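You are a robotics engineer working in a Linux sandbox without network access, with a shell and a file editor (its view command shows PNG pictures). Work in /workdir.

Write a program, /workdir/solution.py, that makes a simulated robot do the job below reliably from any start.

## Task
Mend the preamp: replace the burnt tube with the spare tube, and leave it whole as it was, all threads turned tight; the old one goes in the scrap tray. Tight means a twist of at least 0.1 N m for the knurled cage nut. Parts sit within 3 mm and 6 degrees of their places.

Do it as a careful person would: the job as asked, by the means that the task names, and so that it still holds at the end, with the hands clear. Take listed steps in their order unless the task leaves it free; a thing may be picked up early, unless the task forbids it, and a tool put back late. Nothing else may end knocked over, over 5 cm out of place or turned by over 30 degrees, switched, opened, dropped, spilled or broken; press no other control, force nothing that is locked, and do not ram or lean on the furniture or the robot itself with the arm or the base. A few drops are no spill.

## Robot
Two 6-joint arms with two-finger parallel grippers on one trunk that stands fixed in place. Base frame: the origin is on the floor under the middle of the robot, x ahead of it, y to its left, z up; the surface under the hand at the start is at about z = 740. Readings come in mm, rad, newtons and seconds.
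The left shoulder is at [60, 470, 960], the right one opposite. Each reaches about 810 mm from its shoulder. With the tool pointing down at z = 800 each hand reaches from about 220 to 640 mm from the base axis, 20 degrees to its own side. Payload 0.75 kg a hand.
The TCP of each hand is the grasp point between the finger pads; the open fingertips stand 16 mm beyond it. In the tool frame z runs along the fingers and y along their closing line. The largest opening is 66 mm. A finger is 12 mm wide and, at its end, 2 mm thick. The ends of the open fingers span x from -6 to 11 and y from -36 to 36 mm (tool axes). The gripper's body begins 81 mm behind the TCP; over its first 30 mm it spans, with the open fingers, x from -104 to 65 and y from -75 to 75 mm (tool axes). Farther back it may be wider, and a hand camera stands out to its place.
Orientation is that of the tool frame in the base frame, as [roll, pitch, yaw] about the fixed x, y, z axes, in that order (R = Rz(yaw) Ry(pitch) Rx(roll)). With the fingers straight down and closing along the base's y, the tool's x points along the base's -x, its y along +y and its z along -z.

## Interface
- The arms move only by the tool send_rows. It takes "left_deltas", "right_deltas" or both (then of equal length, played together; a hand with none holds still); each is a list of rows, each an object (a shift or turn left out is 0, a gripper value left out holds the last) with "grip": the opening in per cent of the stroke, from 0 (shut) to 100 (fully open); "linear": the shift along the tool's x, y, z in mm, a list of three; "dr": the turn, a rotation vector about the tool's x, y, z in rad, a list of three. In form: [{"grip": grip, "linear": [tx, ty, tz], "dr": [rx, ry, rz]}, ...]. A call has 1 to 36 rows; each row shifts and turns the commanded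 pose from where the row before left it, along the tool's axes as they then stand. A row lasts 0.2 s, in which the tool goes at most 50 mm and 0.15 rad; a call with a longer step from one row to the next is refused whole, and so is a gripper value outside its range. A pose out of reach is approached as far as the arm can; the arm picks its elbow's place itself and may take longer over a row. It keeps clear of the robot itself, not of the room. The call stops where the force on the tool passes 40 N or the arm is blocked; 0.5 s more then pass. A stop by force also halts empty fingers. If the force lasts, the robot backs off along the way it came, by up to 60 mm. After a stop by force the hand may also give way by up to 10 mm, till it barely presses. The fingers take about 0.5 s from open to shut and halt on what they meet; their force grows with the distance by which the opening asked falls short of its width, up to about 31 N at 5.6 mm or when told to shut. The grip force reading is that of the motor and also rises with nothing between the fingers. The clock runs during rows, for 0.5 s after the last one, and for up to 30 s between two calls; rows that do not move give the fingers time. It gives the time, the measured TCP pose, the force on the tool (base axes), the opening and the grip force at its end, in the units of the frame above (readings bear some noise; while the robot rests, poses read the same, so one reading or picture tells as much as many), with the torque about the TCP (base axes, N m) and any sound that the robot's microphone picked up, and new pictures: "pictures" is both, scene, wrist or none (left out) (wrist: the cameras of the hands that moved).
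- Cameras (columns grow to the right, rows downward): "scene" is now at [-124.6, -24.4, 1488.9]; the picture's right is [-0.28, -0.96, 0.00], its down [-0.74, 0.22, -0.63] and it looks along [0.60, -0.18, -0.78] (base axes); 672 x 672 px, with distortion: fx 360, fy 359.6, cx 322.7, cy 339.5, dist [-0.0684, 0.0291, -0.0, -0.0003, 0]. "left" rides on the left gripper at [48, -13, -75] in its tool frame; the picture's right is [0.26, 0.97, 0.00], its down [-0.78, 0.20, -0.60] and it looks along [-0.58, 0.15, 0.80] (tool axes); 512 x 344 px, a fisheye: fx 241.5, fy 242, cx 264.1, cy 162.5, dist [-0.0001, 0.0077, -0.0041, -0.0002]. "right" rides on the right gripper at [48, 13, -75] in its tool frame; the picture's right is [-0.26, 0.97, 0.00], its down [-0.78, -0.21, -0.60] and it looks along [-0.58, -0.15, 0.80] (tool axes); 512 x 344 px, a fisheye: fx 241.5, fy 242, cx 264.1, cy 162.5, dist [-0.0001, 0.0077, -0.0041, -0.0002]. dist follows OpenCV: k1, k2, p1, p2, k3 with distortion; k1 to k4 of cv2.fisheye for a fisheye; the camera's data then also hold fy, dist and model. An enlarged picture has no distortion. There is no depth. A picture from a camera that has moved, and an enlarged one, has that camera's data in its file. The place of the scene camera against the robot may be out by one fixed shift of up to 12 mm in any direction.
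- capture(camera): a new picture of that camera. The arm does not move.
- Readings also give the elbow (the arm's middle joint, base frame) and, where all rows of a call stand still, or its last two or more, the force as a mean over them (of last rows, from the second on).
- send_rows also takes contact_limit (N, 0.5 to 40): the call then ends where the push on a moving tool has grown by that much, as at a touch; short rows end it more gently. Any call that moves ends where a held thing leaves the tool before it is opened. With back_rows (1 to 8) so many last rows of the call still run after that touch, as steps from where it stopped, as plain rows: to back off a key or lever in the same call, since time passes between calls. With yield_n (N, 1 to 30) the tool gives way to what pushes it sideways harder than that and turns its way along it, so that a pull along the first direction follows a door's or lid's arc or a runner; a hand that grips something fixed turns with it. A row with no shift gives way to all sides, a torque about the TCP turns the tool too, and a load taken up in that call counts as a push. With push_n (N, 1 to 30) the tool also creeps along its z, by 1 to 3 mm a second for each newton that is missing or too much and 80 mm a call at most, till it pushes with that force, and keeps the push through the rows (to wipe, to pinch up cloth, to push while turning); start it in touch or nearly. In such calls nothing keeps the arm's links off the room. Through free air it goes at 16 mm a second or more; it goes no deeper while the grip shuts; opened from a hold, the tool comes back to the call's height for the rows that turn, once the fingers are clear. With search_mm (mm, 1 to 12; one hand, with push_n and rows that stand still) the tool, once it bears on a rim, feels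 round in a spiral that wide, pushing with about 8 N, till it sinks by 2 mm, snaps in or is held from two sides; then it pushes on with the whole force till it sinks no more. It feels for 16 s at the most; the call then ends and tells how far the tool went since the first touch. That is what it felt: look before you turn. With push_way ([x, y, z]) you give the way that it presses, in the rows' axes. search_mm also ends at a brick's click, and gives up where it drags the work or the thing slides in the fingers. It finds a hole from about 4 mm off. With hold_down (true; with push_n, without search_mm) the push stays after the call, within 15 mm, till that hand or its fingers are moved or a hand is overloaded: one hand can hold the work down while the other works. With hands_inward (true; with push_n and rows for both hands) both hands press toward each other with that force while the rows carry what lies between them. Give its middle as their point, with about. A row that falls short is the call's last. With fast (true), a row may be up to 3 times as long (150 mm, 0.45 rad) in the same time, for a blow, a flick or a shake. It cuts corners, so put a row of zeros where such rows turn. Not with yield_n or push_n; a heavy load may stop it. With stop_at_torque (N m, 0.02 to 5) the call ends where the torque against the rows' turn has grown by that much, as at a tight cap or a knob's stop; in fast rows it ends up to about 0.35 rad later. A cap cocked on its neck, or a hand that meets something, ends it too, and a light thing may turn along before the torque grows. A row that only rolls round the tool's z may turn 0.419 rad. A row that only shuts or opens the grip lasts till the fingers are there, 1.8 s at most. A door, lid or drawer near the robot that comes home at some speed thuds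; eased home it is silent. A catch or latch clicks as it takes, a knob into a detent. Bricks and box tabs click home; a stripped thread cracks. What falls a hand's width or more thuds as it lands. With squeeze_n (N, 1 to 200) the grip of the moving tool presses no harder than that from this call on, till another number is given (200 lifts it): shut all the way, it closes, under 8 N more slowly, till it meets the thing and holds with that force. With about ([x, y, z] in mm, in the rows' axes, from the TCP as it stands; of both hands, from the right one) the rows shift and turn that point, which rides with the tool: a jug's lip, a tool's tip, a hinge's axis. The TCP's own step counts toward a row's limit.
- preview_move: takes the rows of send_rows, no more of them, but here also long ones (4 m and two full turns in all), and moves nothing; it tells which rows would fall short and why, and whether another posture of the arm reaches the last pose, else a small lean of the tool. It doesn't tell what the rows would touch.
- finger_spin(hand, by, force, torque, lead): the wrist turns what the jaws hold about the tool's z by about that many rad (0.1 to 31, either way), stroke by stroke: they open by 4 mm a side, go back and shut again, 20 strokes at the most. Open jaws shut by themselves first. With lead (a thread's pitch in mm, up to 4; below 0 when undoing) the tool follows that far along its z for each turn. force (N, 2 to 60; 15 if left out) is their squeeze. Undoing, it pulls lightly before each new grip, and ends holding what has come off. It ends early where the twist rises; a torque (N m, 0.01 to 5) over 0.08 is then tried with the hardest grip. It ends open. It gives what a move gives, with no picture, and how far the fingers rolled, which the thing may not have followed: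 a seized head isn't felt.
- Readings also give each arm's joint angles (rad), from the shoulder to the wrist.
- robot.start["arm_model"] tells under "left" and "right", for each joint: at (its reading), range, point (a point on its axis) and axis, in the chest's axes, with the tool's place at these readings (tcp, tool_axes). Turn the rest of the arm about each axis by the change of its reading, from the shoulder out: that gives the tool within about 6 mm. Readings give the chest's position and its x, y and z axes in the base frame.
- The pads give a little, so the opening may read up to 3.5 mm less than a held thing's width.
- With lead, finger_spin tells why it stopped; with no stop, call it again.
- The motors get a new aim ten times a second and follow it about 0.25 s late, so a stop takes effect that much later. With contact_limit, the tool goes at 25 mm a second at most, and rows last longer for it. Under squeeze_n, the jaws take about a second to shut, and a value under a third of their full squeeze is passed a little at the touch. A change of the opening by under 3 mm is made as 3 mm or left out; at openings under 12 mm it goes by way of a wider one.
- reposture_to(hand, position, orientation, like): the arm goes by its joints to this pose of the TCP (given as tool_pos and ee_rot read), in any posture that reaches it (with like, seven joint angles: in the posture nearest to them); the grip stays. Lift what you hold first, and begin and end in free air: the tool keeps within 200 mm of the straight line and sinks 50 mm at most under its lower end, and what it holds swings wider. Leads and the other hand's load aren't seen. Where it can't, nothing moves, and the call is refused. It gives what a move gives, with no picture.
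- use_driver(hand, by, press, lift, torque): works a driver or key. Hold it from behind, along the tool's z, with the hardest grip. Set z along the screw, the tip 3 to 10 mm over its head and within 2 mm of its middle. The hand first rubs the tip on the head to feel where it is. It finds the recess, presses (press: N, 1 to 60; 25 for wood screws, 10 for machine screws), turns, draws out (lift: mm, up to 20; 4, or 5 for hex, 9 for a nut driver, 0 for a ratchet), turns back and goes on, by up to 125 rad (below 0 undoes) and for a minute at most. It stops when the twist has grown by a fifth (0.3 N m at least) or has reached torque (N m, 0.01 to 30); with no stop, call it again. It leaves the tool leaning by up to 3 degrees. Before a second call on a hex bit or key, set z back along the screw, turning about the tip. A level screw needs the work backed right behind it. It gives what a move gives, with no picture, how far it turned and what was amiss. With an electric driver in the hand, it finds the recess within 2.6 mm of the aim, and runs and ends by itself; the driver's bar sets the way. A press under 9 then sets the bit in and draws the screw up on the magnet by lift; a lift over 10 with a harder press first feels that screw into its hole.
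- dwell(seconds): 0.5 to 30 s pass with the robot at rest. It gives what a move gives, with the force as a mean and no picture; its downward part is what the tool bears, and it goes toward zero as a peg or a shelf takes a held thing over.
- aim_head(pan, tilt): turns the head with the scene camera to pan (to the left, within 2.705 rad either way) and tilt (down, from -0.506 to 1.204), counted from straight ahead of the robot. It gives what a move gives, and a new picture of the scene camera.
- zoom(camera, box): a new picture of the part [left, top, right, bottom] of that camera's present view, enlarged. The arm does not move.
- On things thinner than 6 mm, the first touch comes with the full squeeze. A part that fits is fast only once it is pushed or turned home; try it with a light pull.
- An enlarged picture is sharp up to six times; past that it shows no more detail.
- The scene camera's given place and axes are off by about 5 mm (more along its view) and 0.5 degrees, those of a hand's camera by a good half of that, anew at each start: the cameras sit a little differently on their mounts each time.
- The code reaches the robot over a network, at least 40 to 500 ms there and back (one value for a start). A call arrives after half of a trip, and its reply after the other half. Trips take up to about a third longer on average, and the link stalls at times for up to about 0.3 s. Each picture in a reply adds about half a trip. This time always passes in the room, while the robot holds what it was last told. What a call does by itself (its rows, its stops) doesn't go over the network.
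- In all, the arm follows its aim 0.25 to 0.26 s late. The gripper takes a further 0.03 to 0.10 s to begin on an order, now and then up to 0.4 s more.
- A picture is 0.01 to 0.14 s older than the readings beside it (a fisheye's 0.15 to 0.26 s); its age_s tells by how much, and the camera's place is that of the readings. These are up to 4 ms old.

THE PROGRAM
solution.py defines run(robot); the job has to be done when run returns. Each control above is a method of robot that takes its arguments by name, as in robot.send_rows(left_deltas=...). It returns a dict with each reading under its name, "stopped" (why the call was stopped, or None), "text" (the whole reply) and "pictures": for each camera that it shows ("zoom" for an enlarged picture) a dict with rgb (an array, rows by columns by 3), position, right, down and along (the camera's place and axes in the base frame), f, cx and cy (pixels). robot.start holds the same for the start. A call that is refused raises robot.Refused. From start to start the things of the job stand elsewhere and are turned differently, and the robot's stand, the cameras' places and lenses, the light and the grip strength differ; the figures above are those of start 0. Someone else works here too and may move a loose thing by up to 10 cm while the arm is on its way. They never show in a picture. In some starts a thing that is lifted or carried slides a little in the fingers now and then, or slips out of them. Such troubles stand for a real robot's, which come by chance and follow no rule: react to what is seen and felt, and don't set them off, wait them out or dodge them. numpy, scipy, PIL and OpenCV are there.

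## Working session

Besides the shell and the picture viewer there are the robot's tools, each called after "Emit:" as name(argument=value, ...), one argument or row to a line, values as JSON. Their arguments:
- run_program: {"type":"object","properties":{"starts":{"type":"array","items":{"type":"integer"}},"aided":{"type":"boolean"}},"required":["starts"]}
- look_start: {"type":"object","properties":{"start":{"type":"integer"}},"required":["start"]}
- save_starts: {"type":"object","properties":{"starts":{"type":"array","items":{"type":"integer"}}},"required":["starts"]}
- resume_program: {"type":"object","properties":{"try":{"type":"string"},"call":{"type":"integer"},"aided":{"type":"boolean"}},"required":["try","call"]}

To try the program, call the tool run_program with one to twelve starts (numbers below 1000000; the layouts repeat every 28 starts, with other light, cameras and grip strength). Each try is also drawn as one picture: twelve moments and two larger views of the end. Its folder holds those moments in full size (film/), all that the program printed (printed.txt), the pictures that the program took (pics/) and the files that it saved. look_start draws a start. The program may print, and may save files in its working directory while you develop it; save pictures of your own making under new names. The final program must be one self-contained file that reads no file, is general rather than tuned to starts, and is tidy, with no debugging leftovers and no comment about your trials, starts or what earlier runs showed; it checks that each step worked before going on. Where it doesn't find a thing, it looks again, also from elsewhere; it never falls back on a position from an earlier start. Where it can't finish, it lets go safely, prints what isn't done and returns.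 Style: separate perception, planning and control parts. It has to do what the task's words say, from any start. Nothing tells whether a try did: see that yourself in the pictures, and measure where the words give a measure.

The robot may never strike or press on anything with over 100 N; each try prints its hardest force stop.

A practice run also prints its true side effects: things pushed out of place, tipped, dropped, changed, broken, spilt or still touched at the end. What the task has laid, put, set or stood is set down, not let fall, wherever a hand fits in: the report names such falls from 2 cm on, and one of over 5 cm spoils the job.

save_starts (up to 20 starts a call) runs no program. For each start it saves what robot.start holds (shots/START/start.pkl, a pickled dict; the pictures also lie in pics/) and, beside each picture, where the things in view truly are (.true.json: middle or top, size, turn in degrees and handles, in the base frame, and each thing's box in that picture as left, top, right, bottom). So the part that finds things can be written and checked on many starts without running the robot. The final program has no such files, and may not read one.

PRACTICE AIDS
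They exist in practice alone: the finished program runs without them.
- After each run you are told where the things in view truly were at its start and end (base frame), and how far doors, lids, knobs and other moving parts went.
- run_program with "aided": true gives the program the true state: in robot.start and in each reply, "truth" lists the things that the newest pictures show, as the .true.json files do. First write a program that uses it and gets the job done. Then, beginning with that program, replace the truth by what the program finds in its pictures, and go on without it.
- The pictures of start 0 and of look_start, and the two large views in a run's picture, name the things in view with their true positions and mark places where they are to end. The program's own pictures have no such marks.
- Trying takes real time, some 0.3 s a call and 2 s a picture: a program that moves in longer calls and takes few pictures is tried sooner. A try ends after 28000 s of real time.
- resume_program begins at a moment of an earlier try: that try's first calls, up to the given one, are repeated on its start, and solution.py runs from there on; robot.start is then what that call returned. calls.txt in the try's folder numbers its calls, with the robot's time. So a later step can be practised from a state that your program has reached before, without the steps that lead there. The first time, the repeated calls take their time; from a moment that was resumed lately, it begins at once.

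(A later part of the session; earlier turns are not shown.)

```bash
cd /workdir && ls && wc -l src/*.py && cat solution.py && cat devrun.py
```

```text
__pycache__
bundle.py
cams1.pkl
cams2.pkl
dev.py
devrun.py
ed.py
lib0.py
mont.py
pics
runs
shots
solution.py
src
src_v1
start0
t1.py
t10.py
t11.py
t12.py
t13.py
t14.py
t15.py
t2.py
t3.py
t4.py
t5.py
t6.py
t7.py
t8.py
t9.py
   99 src/a_geom.py
  377 src/ba_vision.py
  193 src/bb_parts.py
  125 src/bc_find.py
  161 src/c_kin.py
  251 src/cc_plan.py
  339 src/d_hand.py
  179 src/e_bench.py
  298 src/f_job.py
 2022 total
import sys; sys.path.insert(0,'/workdir')
from devrun import *
def run(robot):
    robot,w=begin(robot,'028_start2/ck_last.pkl'); b=w.bench
    for nut,post in list(zip(b.nuts,(-POST_Y,POST_Y)))[::-1]:
        hand=w.hand_for(post)
        if post<0:
            w.withdraw()
            w.screw_on(nut,post); checkpoint(w,'start'+nut.name[0])
        else: nut.place[2,3]=135.56
        w.tighten(hand,nut); checkpoint(w,'tight'+nut.name[0])
        hand.relax(grip_row(nut.opening)); hand.glide(shifted(hand.frame,Z*40),pace=12); b.bearings(hand); tshow('knurled cage nut')
import dev
from dev import *
import time, traceback
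class Logged:
    def __init__(s,r):
        s._r=r; s.start=r.start; s.Refused=r.Refused; s.n=0; s.truth={}; s.t=r.start.get('time',0); s.note(r.start)
    def note(s,r):
        seen={}
        for t in r.get('truth',[]):
            if 'centre' in t: seen.setdefault(t['name'],[]).append(t)
        s.truth.update(seen); s.fresh=set(seen) if 'truth' in r else getattr(s,'fresh',set())
    def __getattr__(s,name):
        def f(**kw):
            t0=time.time(); r=getattr(s._r,name)(**kw); s.n+=1
            open('timing.txt','a').write(f"{s.n} {name} {time.time()-t0:.2f} {r.get('time',0)} {t0:.2f}\n")
            s.note(r)
            if 'time' in r: s.t=r['time']
            extra=[l for l in r['text'].split('\n') if not l.startswith(('left_','right_','chest','head','time','left joints','right joints')) and 'times;' not in l and 'stops so far' not in l and l!='taken' and l!=r['stopped']]
            if extra or r['stopped']: print(f'   #{s.n} {name}:',r['stopped'],extra)
            return r
        return f
ROBOT=[None]
def fmt(tw): return f"{tw[:3].round(1)} {np.degrees(tw[3:]).round(1)}"
NAMES={'cage':'tube cage','preamp':'tube preamp','right nut':'knurled cage nut','left nut':'knurled cage nut','tube':'burnt tube','leaflet':'preamp leaflet'}
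OFF=[np.zeros(3)]
def versus(thing):
    """estimate minus truth (less the world offset)"""
    r=ROBOT[0]; name=NAMES.get(thing.name,thing.name); ts=r.truth.get(name)
    if not ts or thing.place is None or name not in r.fresh: return ''
    m=thing.middle-OFF[0]; t=min(ts,key=lambda t:norm(m-t['centre']))
    tilt=np.degrees(np.arccos(np.clip(thing.frame[2,2],-1,1)))
    yaw=np.degrees(yaw_of(thing.spot if isinstance(thing,Tube) and tilt>60 else thing.frame))
    return f"[{thing.name}: est-true {(m-t['centre']).round(1)} tilt {tilt:.1f}/{t['tilt']} yaw {yaw:.1f}/{t['yaw']} true {t['centre']}]"
def instrument():
    fe=dev.fit_edges
    def fit(view,bodies,others,pivot,spread,*a,**k):
        f=fe(view,bodies,others,pivot,spread,*a,**k); n=ROBOT[0].n; who=sys._getframe(1).f_code.co_name
        print(f'   fit#{n} {who} n={f.count} s={f.support:.2f} {fmt(f.twist)}')
        try:
            im=overlay(view,[(s,f.motion@fr) for s,fr in bodies],others,scale=1.5 if view.fisheye else 1)
            cv2.imwrite(f'fit{n:03}.jpg',label(im,f'{n} {who} {f.support:.2f}')[:,:,::-1])
            v=copy.copy(view); v.tones=None; pickle.dump((v,bodies,others,pivot,spread),open(f'fit{n:03}.pkl','wb'))
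        except Exception as e: print('overlay',e)
        return f
    dev.fit_edges=fit
    def wrapm(cls,name,show):
        if not hasattr(cls,name): return
        g=getattr(cls,name)
        def h(*a,**k):
            r=g(*a,**k); t=show(r,*a,**k)
            if t is not None: print(f'  #{ROBOT[0].n} t{ROBOT[0].t:.0f} {name} {t}')
            return r
        setattr(cls,name,h)
    def pre(r,b):
        t=ROBOT[0].truth.get('burnt tube')
        if r and t and not OFF[0].any(): OFF[0]=np.r_[b.preamp.frame[:2,3]-t[0]['centre'][:2],0]
        return f"{r} {b.preamp.frame[:3,3] if r else ''} yaw {np.degrees(yaw_of(b.preamp.frame)) if r else 0:.2f} offset {OFF[0]} fix {fmt(twist_between(b.wide.frame,b.scene_fix@b.wide.frame))}"
    wrapm(Bench,'find_preamp',pre)
    wrapm(Bench,'map_table',lambda r,b: versus(b.leaflet))
    wrapm(Bench,'search',lambda r,b,t,*a,**k: f'{t.name} {r} {versus(t)}')
    wrapm(Bench,'locate',lambda r,b,h,t,*a,**k: f'{r} {versus(t)}')
    wrapm(Bench,'measure_hold',lambda r,b,h,*a,**k: f'{r} open {h.opening} {versus(h.held)}')
    wrapm(Bench,'measure_seat',lambda r,b,h,p: f'{None if r is None else fmt(r)} {versus(p)}')
    wrapm(Arm,'settle',lambda r,*a,**k: fmt(r))
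    wrapm(Arm,'press',lambda r,h,f,*a,**k: f'{f} -> {r:.1f} open {h.opening} F {h.force}')
    wrapm(Arm,'roll',lambda r,h,a,*b,**k: f'{a:.2f} -> {h.wrist:.2f} open {h.opening} T {h.torque@h.frame[:3,2]:.2f} pos {h.position}')
    wrapm(Arm,'glide',lambda r,h,*g,**k: f'{r} miss {fmt(h.miss(h.within_reach(g[-1])))} F {h.force}')
    wrapm(Worker,'go',lambda r,w,h,g,*a,**k: f'{h.side} {g[:3,3].round()} miss {fmt(h.miss(h.within_reach(g)))} q {h.joints}')
    def sp(c):
        if c is None: return 'NONE'
        def d(f):
            t=f@c.grasp; q=c.hand.model.postures(t[None])[0]
            return f"{t[:3,3].round()} lean {np.degrees(np.arccos(-t[2,2])):.0f} az {np.degrees(np.arctan2(-t[1,2],-t[0,2])):.0f} cam{'up' if t[2,0]>0 else 'dn'} e{q[2]:.1f} r{q[3]:.1f}"
        return f"{c.hand.side[0]} {c.cost:.1f}: {d(c.start)} -> {d(c.goal)}"
    wrapm(Worker,'plan',lambda r,*a,**k: sp(r))
def checkpoint(w,tag):
    link=w.link; r=link.robot; rep=link.reply; link.robot=None; link.reply=None
    pickle.dump((r.n,w,OFF[0]),open(f'ck_{tag}.pkl','wb')); link.robot=r; link.reply=rep
    print('CHECKPOINT',tag,'call',r.n,'t',r.t)
def begin(robot,path=None):
    robot=ROBOT[0]=Logged(robot); instrument()
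    if path is None: return robot,getattr(dev,'Job',Worker)(robot)
    robot.n,w,OFF[0]=pickle.load(open('/workdir/runs/'+path,'rb')); w.link.robot=robot; w.link.reply=robot.start; w.link.moving=True
    w.__class__=getattr(dev,'Job',Worker)
    return robot,w
def tshow(*names):
    for n in names:
        for t in ROBOT[0].truth.get(n,[]): print('   truth',n,t['centre'],t['yaw'],t['tilt'],t['foot_top_z'],'' if n in ROBOT[0].fresh else 'OLD')
```

```bash
cd /workdir && cat src/a_geom.py src/ba_vision.py
```

```text
import itertools

import cv2
import numpy as np
from scipy.optimize import least_squares
from scipy.spatial import ConvexHull
from scipy.spatial.transform import Rotation


class Setback(Exception):
    """A step did not work."""


# ======================================================================
# Geometry helpers (mm, rad; poses are 4x4 matrices)
# ======================================================================

X, Y, Z = np.eye(3)
DEG = np.pi / 180
DOWN = np.diag([-1.0, 1.0, -1.0])


def rot(vector):
    return Rotation.from_rotvec(np.array(vector, float)).as_matrix()


def rotvec(matrix):
    return Rotation.from_matrix(matrix).as_rotvec()


def pose(position=(0, 0, 0), rotation=np.eye(3)):
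    result = np.eye(4)
    result[:3, :3] = rotation
    result[:3, 3] = position
    return result


def inv(frame):
    return pose(-frame[:3, :3].T @ frame[:3, 3], frame[:3, :3].T)


def carry(frame, points):
    return np.asarray(points, float) @ frame[:3, :3].T + frame[:3, 3]


def shifted(frame, shift):
    return pose(shift) @ frame


def twist_pose(twist, pivot):
    """The motion that turns by twist[3:] about pivot and shifts by twist[:3]."""
    turn = rot(twist[3:])
    return pose(pivot - turn @ pivot + twist[:3], turn)


def twist_between(start, end):
    return np.r_[end[:3, 3] - start[:3, 3], rotvec(end[:3, :3] @ start[:3, :3].T)]


def unit(vectors):
    vectors = np.asarray(vectors, float)
    return vectors / (np.linalg.norm(vectors, axis=-1, keepdims=True) + 1e-12)


def norm(vector):
    return float(np.linalg.norm(vector))


def wrap(angle, period=2 * np.pi):
    return (angle + period / 2) % period - period / 2


def ramp(values, zero, one):
    return np.clip((values - zero) / (one - zero), 0, 1)


def lattice(xs, ys, zs, spacing):
    """Points that fill a box, its faces included; each extent is a pair of limits or one number."""
    lines = [np.linspace(np.min(extent), np.max(extent), int(np.ceil(np.ptp(extent) / spacing)) + 1)
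             for extent in (xs, ys, zs)]
    return np.stack(np.meshgrid(*lines, indexing="ij"), -1).reshape(-1, 3)


def angles(count):
    return np.linspace(-np.pi, np.pi, count, endpoint=False)


def yaw_of(frame):
    return float(np.arctan2(frame[1, 0], frame[0, 0]))


def flat(position, yaw):
    return pose(position, rot(Z * yaw))


def upright(position, yaw, pitch=0.0):
    """A tool pose that points down, turned by yaw and then leaned by pitch about its closing line."""
    return pose(position, rot(Z * yaw) @ DOWN @ rot(Y * pitch))


# ======================================================================
# Perception: cameras, solid models and edge fitting
# ======================================================================


class View:
    """One picture with its lens and its pose in the base frame."""

    def __init__(self, picture, finest=np.inf):
        """finest is the longest focal length (pixels) that is of use; a finer picture is scaled down to it."""
        scale = min(1.0, finest / picture["f"])
        self.rgb = cv2.resize(np.asarray(picture["rgb"]), None, fx=scale, fy=scale, interpolation=cv2.INTER_AREA)
        self.height, self.width = self.rgb.shape[:2]
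        axes = np.array([picture["right"], picture["down"], picture["along"]], float).T
        self.frame = pose(picture["position"], Rotation.from_matrix(axes).as_matrix())
        self.focal = scale * np.array([picture["f"], picture.get("fy", picture["f"])])
        self.centre = scale * (np.array([picture["cx"], picture["cy"]]) + 0.5) - 0.5
        self.fisheye = picture.get("model") == "fisheye"
        self.dist = np.zeros(5)
        given = np.asarray(picture.get("dist", []), float)
        self.dist[:len(given)] = given
        self.tones = cv2.GaussianBlur(np.sqrt(self.rgb.astype(np.float32) / 255), (0, 0), 0.7)

    @property
    def eye(self):
        return self.frame[:3, 3]

    def _gain(self, square):
        k = self.dist
        if self.fisheye:
            return 1 + square * (k[0] + square * (k[1] + square * (k[2] + square * k[3])))
        return 1 + square * (k[0] + square * (k[1] + square * k[4]))

    def _skew(self, plane):
        x, y = plane[..., 0], plane[..., 1]
        p, q = self.dist[2:4]
        square = x * x + y * y
        return np.stack([2 * p * x * y + q * (square + 2 * x * x),
                         2 * q * x * y + p * (square + 2 * y * y)], -1)

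    def project(self, points):
        local = carry(inv(self.frame), points)
        if self.fisheye:
            radius = np.linalg.norm(local[..., :2], axis=-1, keepdims=True) + 1e-9
            angle = np.minimum(np.arctan2(radius, local[..., 2:]), 1.7)
            plane = local[..., :2] / radius * angle * self._gain(angle ** 2)
        else:
            plane = np.clip(local[..., :2] / np.maximum(local[..., 2:], 1e-3), -4, 4)
            plane = plane * self._gain((plane ** 2).sum(-1, keepdims=True)) + self._skew(plane)
        return plane * self.focal + self.centre

    def rays(self, pixels):
        seen = (np.asarray(pixels, float) - self.centre) / self.focal
        plane = seen
        for _ in range(6):
            skew = 0 if self.fisheye else self._skew(plane)
            plane = (seen - skew) / self._gain((plane ** 2).sum(-1, keepdims=True))
        if self.fisheye:
            angle = np.linalg.norm(plane, axis=-1, keepdims=True) + 1e-9
            local = np.concatenate([plane / angle * np.sin(angle), np.cos(angle)], -1)
        else:
            local = unit(np.concatenate([plane, np.ones_like(plane[..., :1])], -1))
        return local @ self.frame[:3, :3].T

    def on_level(self, pixels, height):
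        rays = self.rays(pixels)
        return self.eye + rays * (height - self.eye[2]) / rays[..., 2:]

    def shows(self, pixels, margin=4):
        pixels = np.asarray(pixels)
        inside = ((pixels > margin) & (pixels < np.array([self.width, self.height]) - 1 - margin)).all(-1)
        if self.fisheye:
            inside &= np.linalg.norm(pixels - [self.width / 2, self.height / 2], axis=-1) < 0.48 * self.width
        return inside

    def box_round(self, points, margin, least):
        """A square of the picture, for enlarging, that holds the points; None where it would be too large."""
        pixels = self.project(points)
        low, high = pixels.min(0), pixels.max(0)
        half = max((high - low).max() / 2 + margin, least / 2)
        if half > 0.4 * self.height:
            return None
        middle = np.clip((low + high) / 2, half, np.array([self.width, self.height]) - half)
        return [int(edge) for edge in (*(middle - half), *(middle + half))]

    def sample(self, pixels, image=None):
        pixels = np.asarray(pixels, np.float32)
        return cv2.remap(self.tones if image is None else image, pixels[..., 0], pixels[..., 1],
                         cv2.INTER_LINEAR, borderMode=cv2.BORDER_REPLICATE)


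def tone(red, green, blue):
    return np.sqrt(np.array([red, green, blue]) / 255)


UNKNOWN = np.full(3, np.nan)
SHINY = np.full(3, -1.0)


class Box:
    def __init__(self, xs, ys, zs, colour, fillet=0.0, weight=1.0):
        self.low, self.high = self.bounds = np.sort(np.array([xs, ys, zs], float)).T
        self.colour, self.fillet, self.weight = colour, fillet, weight

    def hit(self, eye, rays):
        first, second = (self.low - eye) / rays, (self.high - eye) / rays
        near, far = np.minimum(first, second).max(1), np.maximum(first, second).min(1)
        return np.where((near < far) & (near > 0), near, np.inf)

    def distance(self, points):
        return _outside(np.maximum(self.low - points, points - self.high))

    def edges(self, eye, spacing):
        low, high = self.low + self.fillet, self.high - self.fillet
        points, ways = [], []
        for axis in range(3):
            count = int((high[axis] - low[axis] - 2) / spacing) + 1
            steps = low[axis] + (high[axis] - low[axis]) * (np.arange(count) + 1) / (count + 1)
            for first in (low, high):
                for second in (low, high):
                    line = np.empty((count, 3))
                    line[:, axis] = steps
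                    line[:, axis - 1], line[:, axis - 2] = first[axis - 1], second[axis - 2]
                    points.append(line)
                    ways.append(np.tile(np.eye(3)[axis], (count, 1)))
        return _rounded(np.vstack(points), np.vstack(ways), eye, (low + high) / 2, self.fillet)


class Cylinder:
    """Upright in its part's frame."""

    def __init__(self, x, y, radius, zs, colour, fillet=0.0, weight=1.0):
        self.middle, self.radius, self.zs = np.array([x, y], float), radius, zs
        self.bounds = np.array([(x - radius, y - radius, zs[0]), (x + radius, y + radius, zs[1])])
        self.colour, self.fillet, self.weight = colour, fillet, weight

    def hit(self, eye, rays):
        offset = eye[:2] - self.middle
        a, b = (rays[:, :2] ** 2).sum(1) + 1e-12, rays[:, :2] @ offset
        square = b * b - a * (offset @ offset - self.radius ** 2)
        root = np.sqrt(np.maximum(square, 0))
        first, second = (self.zs[0] - eye[2]) / rays[:, 2], (self.zs[1] - eye[2]) / rays[:, 2]
        near = np.maximum((-b - root) / a, np.minimum(first, second))
        far = np.minimum((-b + root) / a, np.maximum(first, second))
        return np.where((square > 0) & (near < far) & (near > 0), near, np.inf)

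    def distance(self, points):
        radial = np.linalg.norm(points[..., :2] - self.middle, axis=-1) - self.radius
        return _outside(np.stack([radial, np.maximum(self.zs[0] - points[..., 2], points[..., 2] - self.zs[1])], -1))

    def edges(self, eye, spacing):
        radius, low, high = self.radius - self.fillet, self.zs[0] + self.fillet, self.zs[1] - self.fillet
        around = angles(max(10, int(8 * self.radius / spacing)))
        ring = np.c_[np.cos(around), np.sin(around), 0 * around]
        axis = np.r_[self.middle, 0]
        points = [axis + ring * radius + Z * level for level in (low, high)]
        ways = [np.cross(Z, ring)] * 2
        offset = eye[:2] - self.middle
        count = int((high - low) / spacing)
        if norm(offset) > 1.2 * self.radius and count:
            levels = low + (high - low) * (np.arange(count) + 0.5) / count
            for sign in (-1, 1):
                angle = np.arctan2(offset[1], offset[0]) + sign * np.arccos(self.radius / norm(offset))
                points.append(axis + radius * np.array([np.cos(angle), np.sin(angle), 0]) + np.outer(levels, Z))
                ways.append(np.tile(Z, (count, 1)))
        return _rounded(np.vstack(points), np.vstack(ways), eye, axis + Z * (low + high) / 2, self.fillet)


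class Dome:
    """A ball on its part's upright axis, of which the outline of the upper half shows."""

    fillet, weight = 0.0, 1.0

    def __init__(self, z, radius, colour):
        self.middle, self.radius, self.colour = Z * z, radius, colour

    def hit(self, eye, rays):
        along = rays @ (self.middle - eye)
        square = along ** 2 - norm(self.middle - eye) ** 2 + self.radius ** 2
        return np.where((square > 0) & (along > 0), along - np.sqrt(np.maximum(square, 0)), np.inf)

    def edges(self, eye, spacing):
        sight, sine = unit(eye - self.middle), self.radius / norm(eye - self.middle)
        around = Rotation.from_rotvec(np.outer(angles(int(7 * self.radius / spacing)), sight))
        outward = around.apply(unit(np.cross(sight, X + 0.3 * Y)))
        points = self.middle + self.radius * (sine * sight + np.sqrt(1 - sine ** 2) * outward)
        upper = points[:, 2] > self.middle[2] - 4
        return points[upper], np.cross(sight, outward)[upper], outward[upper]


class Hull:
    """A convex body; the ridges, pairs of corner numbers, are the edges that may be fitted."""

    fillet = 0.0

    def __init__(self, corners, colour=UNKNOWN, ridges=()):
        self.corners, self.colour, self.ridges = np.array(corners, float), colour, ridges
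        self.bounds, self.weight = self.corners, 1.0 if ridges else 0.0
        self.planes = np.unique(ConvexHull(self.corners).equations.round(6), axis=0)

    def hit(self, eye, rays):
        slope = rays @ self.planes[:, :3].T
        reach = -(self.planes[:, :3] @ eye + self.planes[:, 3]) / np.where(slope == 0, 1e-12, slope)
        near, far = np.where(slope < 0, reach, -np.inf).max(1), np.where(slope < 0, np.inf, reach).min(1)
        return np.where((near < far) & (far > 0), np.maximum(near, 0), np.inf)

    def distance(self, points):
        return (points @ self.planes[:, :3].T + self.planes[:, 3]).max(-1)

    def edges(self, eye, spacing):
        points, ways = [], []
        for ridge in self.ridges:
            start, end = self.corners[list(ridge)]
            count = int(norm(end - start) / spacing) + 1
            points.append(start + np.outer((np.arange(count) + 1) / (count + 1), end - start))
            ways.append(np.tile(unit(end - start), (count, 1)))
        return _rounded(np.vstack(points), np.vstack(ways), eye, self.corners.mean(0), 0.0)


def _outside(excess):
    """The signed distance from a body, given by how far points exceed it along each of its axes."""
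    return np.linalg.norm(np.maximum(excess, 0), axis=-1) + np.minimum(excess.max(-1), 0)


def _rounded(points, ways, eye, middle, fillet):
    """Edge points moved out to where a rounded edge shows its outline."""
    outward = unit(np.cross(ways, points - eye))
    outward *= np.sign(((points - middle) * outward).sum(1, keepdims=True) + 1e-9)
    return points + outward * fillet, ways, outward


def cast(eye, rays, scene, backdrop):
    """Depth and nominal colour of what each ray meets; scene is a list of (solids, pose)."""
    depth, colour = np.full(len(rays), np.inf), np.tile(backdrop, (len(rays), 1))
    for solids, frame in scene:
        local_eye, local_rays = carry(inv(frame), eye), rays @ frame[:3, :3] + 1e-12
        for solid in solids:
            reach = solid.hit(local_eye, local_rays)
            nearer = reach < depth
            depth[nearer], colour[nearer] = reach[nearer], solid.colour
    return depth, colour


def visible_edges(view, bodies, others, backdrop):
    """Points, directions, expected colour steps (zero: any step) and weights of the bodies' visible edges."""
    found = []
    for solids, frame in bodies:
        eye = carry(inv(frame), view.eye)
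        spacing = float(np.clip(6 * norm(eye) / view.focal[0], 1.5, 4.0))
        for solid in solids:
            if solid.weight:
                points, ways, outward = solid.edges(eye, spacing)
                found.append(np.c_[carry(frame, points), ways @ frame[:3, :3].T, outward @ frame[:3, :3].T,
                                   np.tile([solid.fillet, solid.weight], (len(points), 1))])
    found = np.vstack(found)
    found = found[view.shows(view.project(found[:, :3]))]
    points, ways, outward, fillet, weight = found[:, :3], found[:, 3:6], found[:, 6:9], found[:, 9], found[:, 10]
    distance = np.linalg.norm(points - view.eye, axis=1)
    aside = (np.maximum(1.3 * distance / view.focal[0], 0.3) + 0.5 * fillet)[:, None]
    scene = list(bodies) + list(others)
    inner_depth, inner = cast(view.eye, unit(points - outward * aside - view.eye), scene, backdrop)
    outer_depth, outer = cast(view.eye, unit(points + outward * aside - view.eye), scene, backdrop)
    slack = 2 + 5 * aside[:, 0]
    keep = (np.abs(inner_depth - distance) < slack + 4) & (outer_depth > distance - slack)
    shiny = (inner[:, 0] < 0) & (outer[:, 0] >= 0)
    steps = np.where(shiny[:, None] | (outer[:, :1] < 0), 0, np.nan_to_num(outer - inner))
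    keep &= shiny | (np.linalg.norm(steps, axis=1) > 0.12)
    keep &= np.abs((unit(points - view.eye) * ways).sum(1)) < 0.96
    return points[keep], outward[keep], ways[keep], steps[keep], weight[keep]


class Fit:
    """The motion about a pivot that brings a model onto the picture, and how well it lies there."""

    def __init__(self, twist, pivot, covariance, count, support):
        self.twist, self.motion, self.covariance = twist, twist_pose(twist, pivot), covariance
        self.count, self.support = count, support

    def holds(self, support=0.5, count=12):
        return self.support >= support and self.count >= count


def agreement(change, steps):
    """How much of each change of colour goes the way of the expected step."""
    size = np.linalg.norm(change, axis=-1) + 1e-6
    along = np.where(steps.any(-1), np.maximum((change * unit(steps)).sum(-1), 0), 0.9 * size)
    return along * (along / size) ** 2


def edge_responses(view, points, outward, ways, steps, reach):
    """For each edge point, how well the picture shows its colour step at offsets across the edge."""
    pixels = view.project(points)
    along = unit(view.project(points + 0.1 * ways) - pixels)
    across = along[:, ::-1] * [1, -1]
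    across *= np.sign(((view.project(points + 0.1 * outward) - pixels) * across).sum(1, keepdims=True))
    offsets = np.arange(-reach - 1, reach + 1.25, 0.5)
    lines = pixels[:, None] + offsets[None, :, None] * across[:, None]
    profile = sum(view.sample(lines + side * along[:, None]) for side in (-1, 0, 1)) / 3
    change = profile[:, 4:] - profile[:, :-4]
    response = agreement(change, steps[:, None])
    return pixels, across, offsets[2:-2], response


def edge_peaks(offsets, response, count=3):
    """The strongest local maxima of each response: their offsets and strengths (0 to 1)."""
    before, here, after = response[:, :-2], response[:, 1:-1], response[:, 2:]
    height = np.where((here >= before) & (here > after), here, 0)
    place = offsets[1:-1] + 0.25 * (before - after) / np.minimum(before - 2 * here + after, -1e-9)
    best = np.argsort(-height, axis=1)[:, :count]
    height, place = np.take_along_axis(height, best, 1), np.take_along_axis(place, best, 1)
    strength = height ** 2 / (height ** 2 + 0.04 ** 2) * height / (height[:, :1] + 1e-9) ** 0.5 / (height + 1e-9) ** 0.5
    return np.where(height > 0, place, 0), strength


def fit_edges(view, bodies, others, pivot, spread, reaches=(8, 5, 3), backdrop=None, start=None):
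    """Moves the bodies together till their edges lie on those of the picture.

    spread is the prior: standard deviations (or a covariance) of shift and turn about pivot.
    """
    backdrop = WOOD if backdrop is None else backdrop
    spread = np.asarray(spread, float)
    covariance = spread if spread.ndim == 2 else np.diag(spread ** 2)
    prior = np.linalg.inv(covariance)
    twist = np.zeros(6) if start is None else np.r_[carry(start, pivot) - pivot, rotvec(start[:3, :3])]
    for reach in reaches:
        moved = [(solids, twist_pose(twist, pivot) @ frame) for solids, frame in bodies]
        points, outward, ways, steps, weight = visible_edges(view, moved, others, backdrop)
        if len(points) < 6:
            return Fit(np.zeros(6), pivot, covariance, len(points), 0.0)
        pixels, across, offsets, response = edge_responses(view, points, outward, ways, steps, reach)
        place, strength = edge_peaks(offsets, response)
        slope = np.stack([((view.project(points + 0.01 * axis) - pixels) * across).sum(1) * 100
                          for axis in np.eye(3)], 1)
        jacobian = np.c_[slope, np.cross(points - pivot - twist[:3], slope)]
        worth = 0.5 / (1 + len(points) / 120)
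        step = np.zeros(6)
        for width in np.geomspace(0.6 * reach, max(0.7, 0.2 * reach), 8):
            miss = place - (jacobian @ step)[:, None]
            belief = strength * np.exp(-0.5 * (miss / width) ** 2)
            belief /= belief.sum(1, keepdims=True) + 0.15
            share = belief.sum(1)
            goal = (belief * place).sum(1) / (share + 1e-9)
            trust = worth * share * weight
            information = jacobian.T @ (jacobian * trust[:, None]) + prior
            step = np.linalg.solve(information, jacobian.T @ (trust * goal) - prior @ twist)
        twist = twist + step
    support = float(np.average((strength * (np.abs(miss) < 1.3)).max(1), weights=weight))
    return Fit(twist, pivot, np.linalg.inv(information), len(points), support)


def search_edges(view, bodies, others, pivot, reach, rolls=(0.0,), backdrop=None, stride=2.0):
    """The turn about the camera that lays the bodies best on the picture, within reach pixels."""
    backdrop = WOOD if backdrop is None else backdrop
    points, outward, _, steps, weight = visible_edges(view, bodies, others, backdrop)
    if len(points) < 6:
        return np.eye(4)
    chosen = slice(None, None, 1 + len(points) // 260)
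    points, outward, steps, weight = points[chosen], outward[chosen], steps[chosen], weight[chosen]
    across = unit(view.project(points + 0.1 * outward) - view.project(points)) * stride
    soft = cv2.GaussianBlur(view.tones, (0, 0), 0.5 * stride)
    sight = unit(pivot - view.eye)
    first = unit(np.cross(sight, view.frame[:3, 1]))
    aside = np.arange(-reach, reach + stride / 2, stride) / view.focal[0]
    turns = Rotation.from_rotvec((aside[:, None, None] * first + aside[None, :, None] * np.cross(sight, first))
                                 .reshape(-1, 3)).as_matrix()
    best = (-1.0, np.eye(3))
    for roll in rolls:
        rolled = turns @ rot(sight * roll)
        pixels = view.project((points - view.eye) @ rolled.transpose(0, 2, 1) + view.eye)
        change = view.sample(pixels + across, soft) - view.sample(pixels - across, soft)
        response = agreement(change, steps)
        score = (response ** 2 / (response ** 2 + 0.07 ** 2) * weight).sum(1)
        if score.max() > best[0]:
            best = (score.max(), rolled[score.argmax()])
    return pose(view.eye - best[1] @ view.eye, best[1])
```

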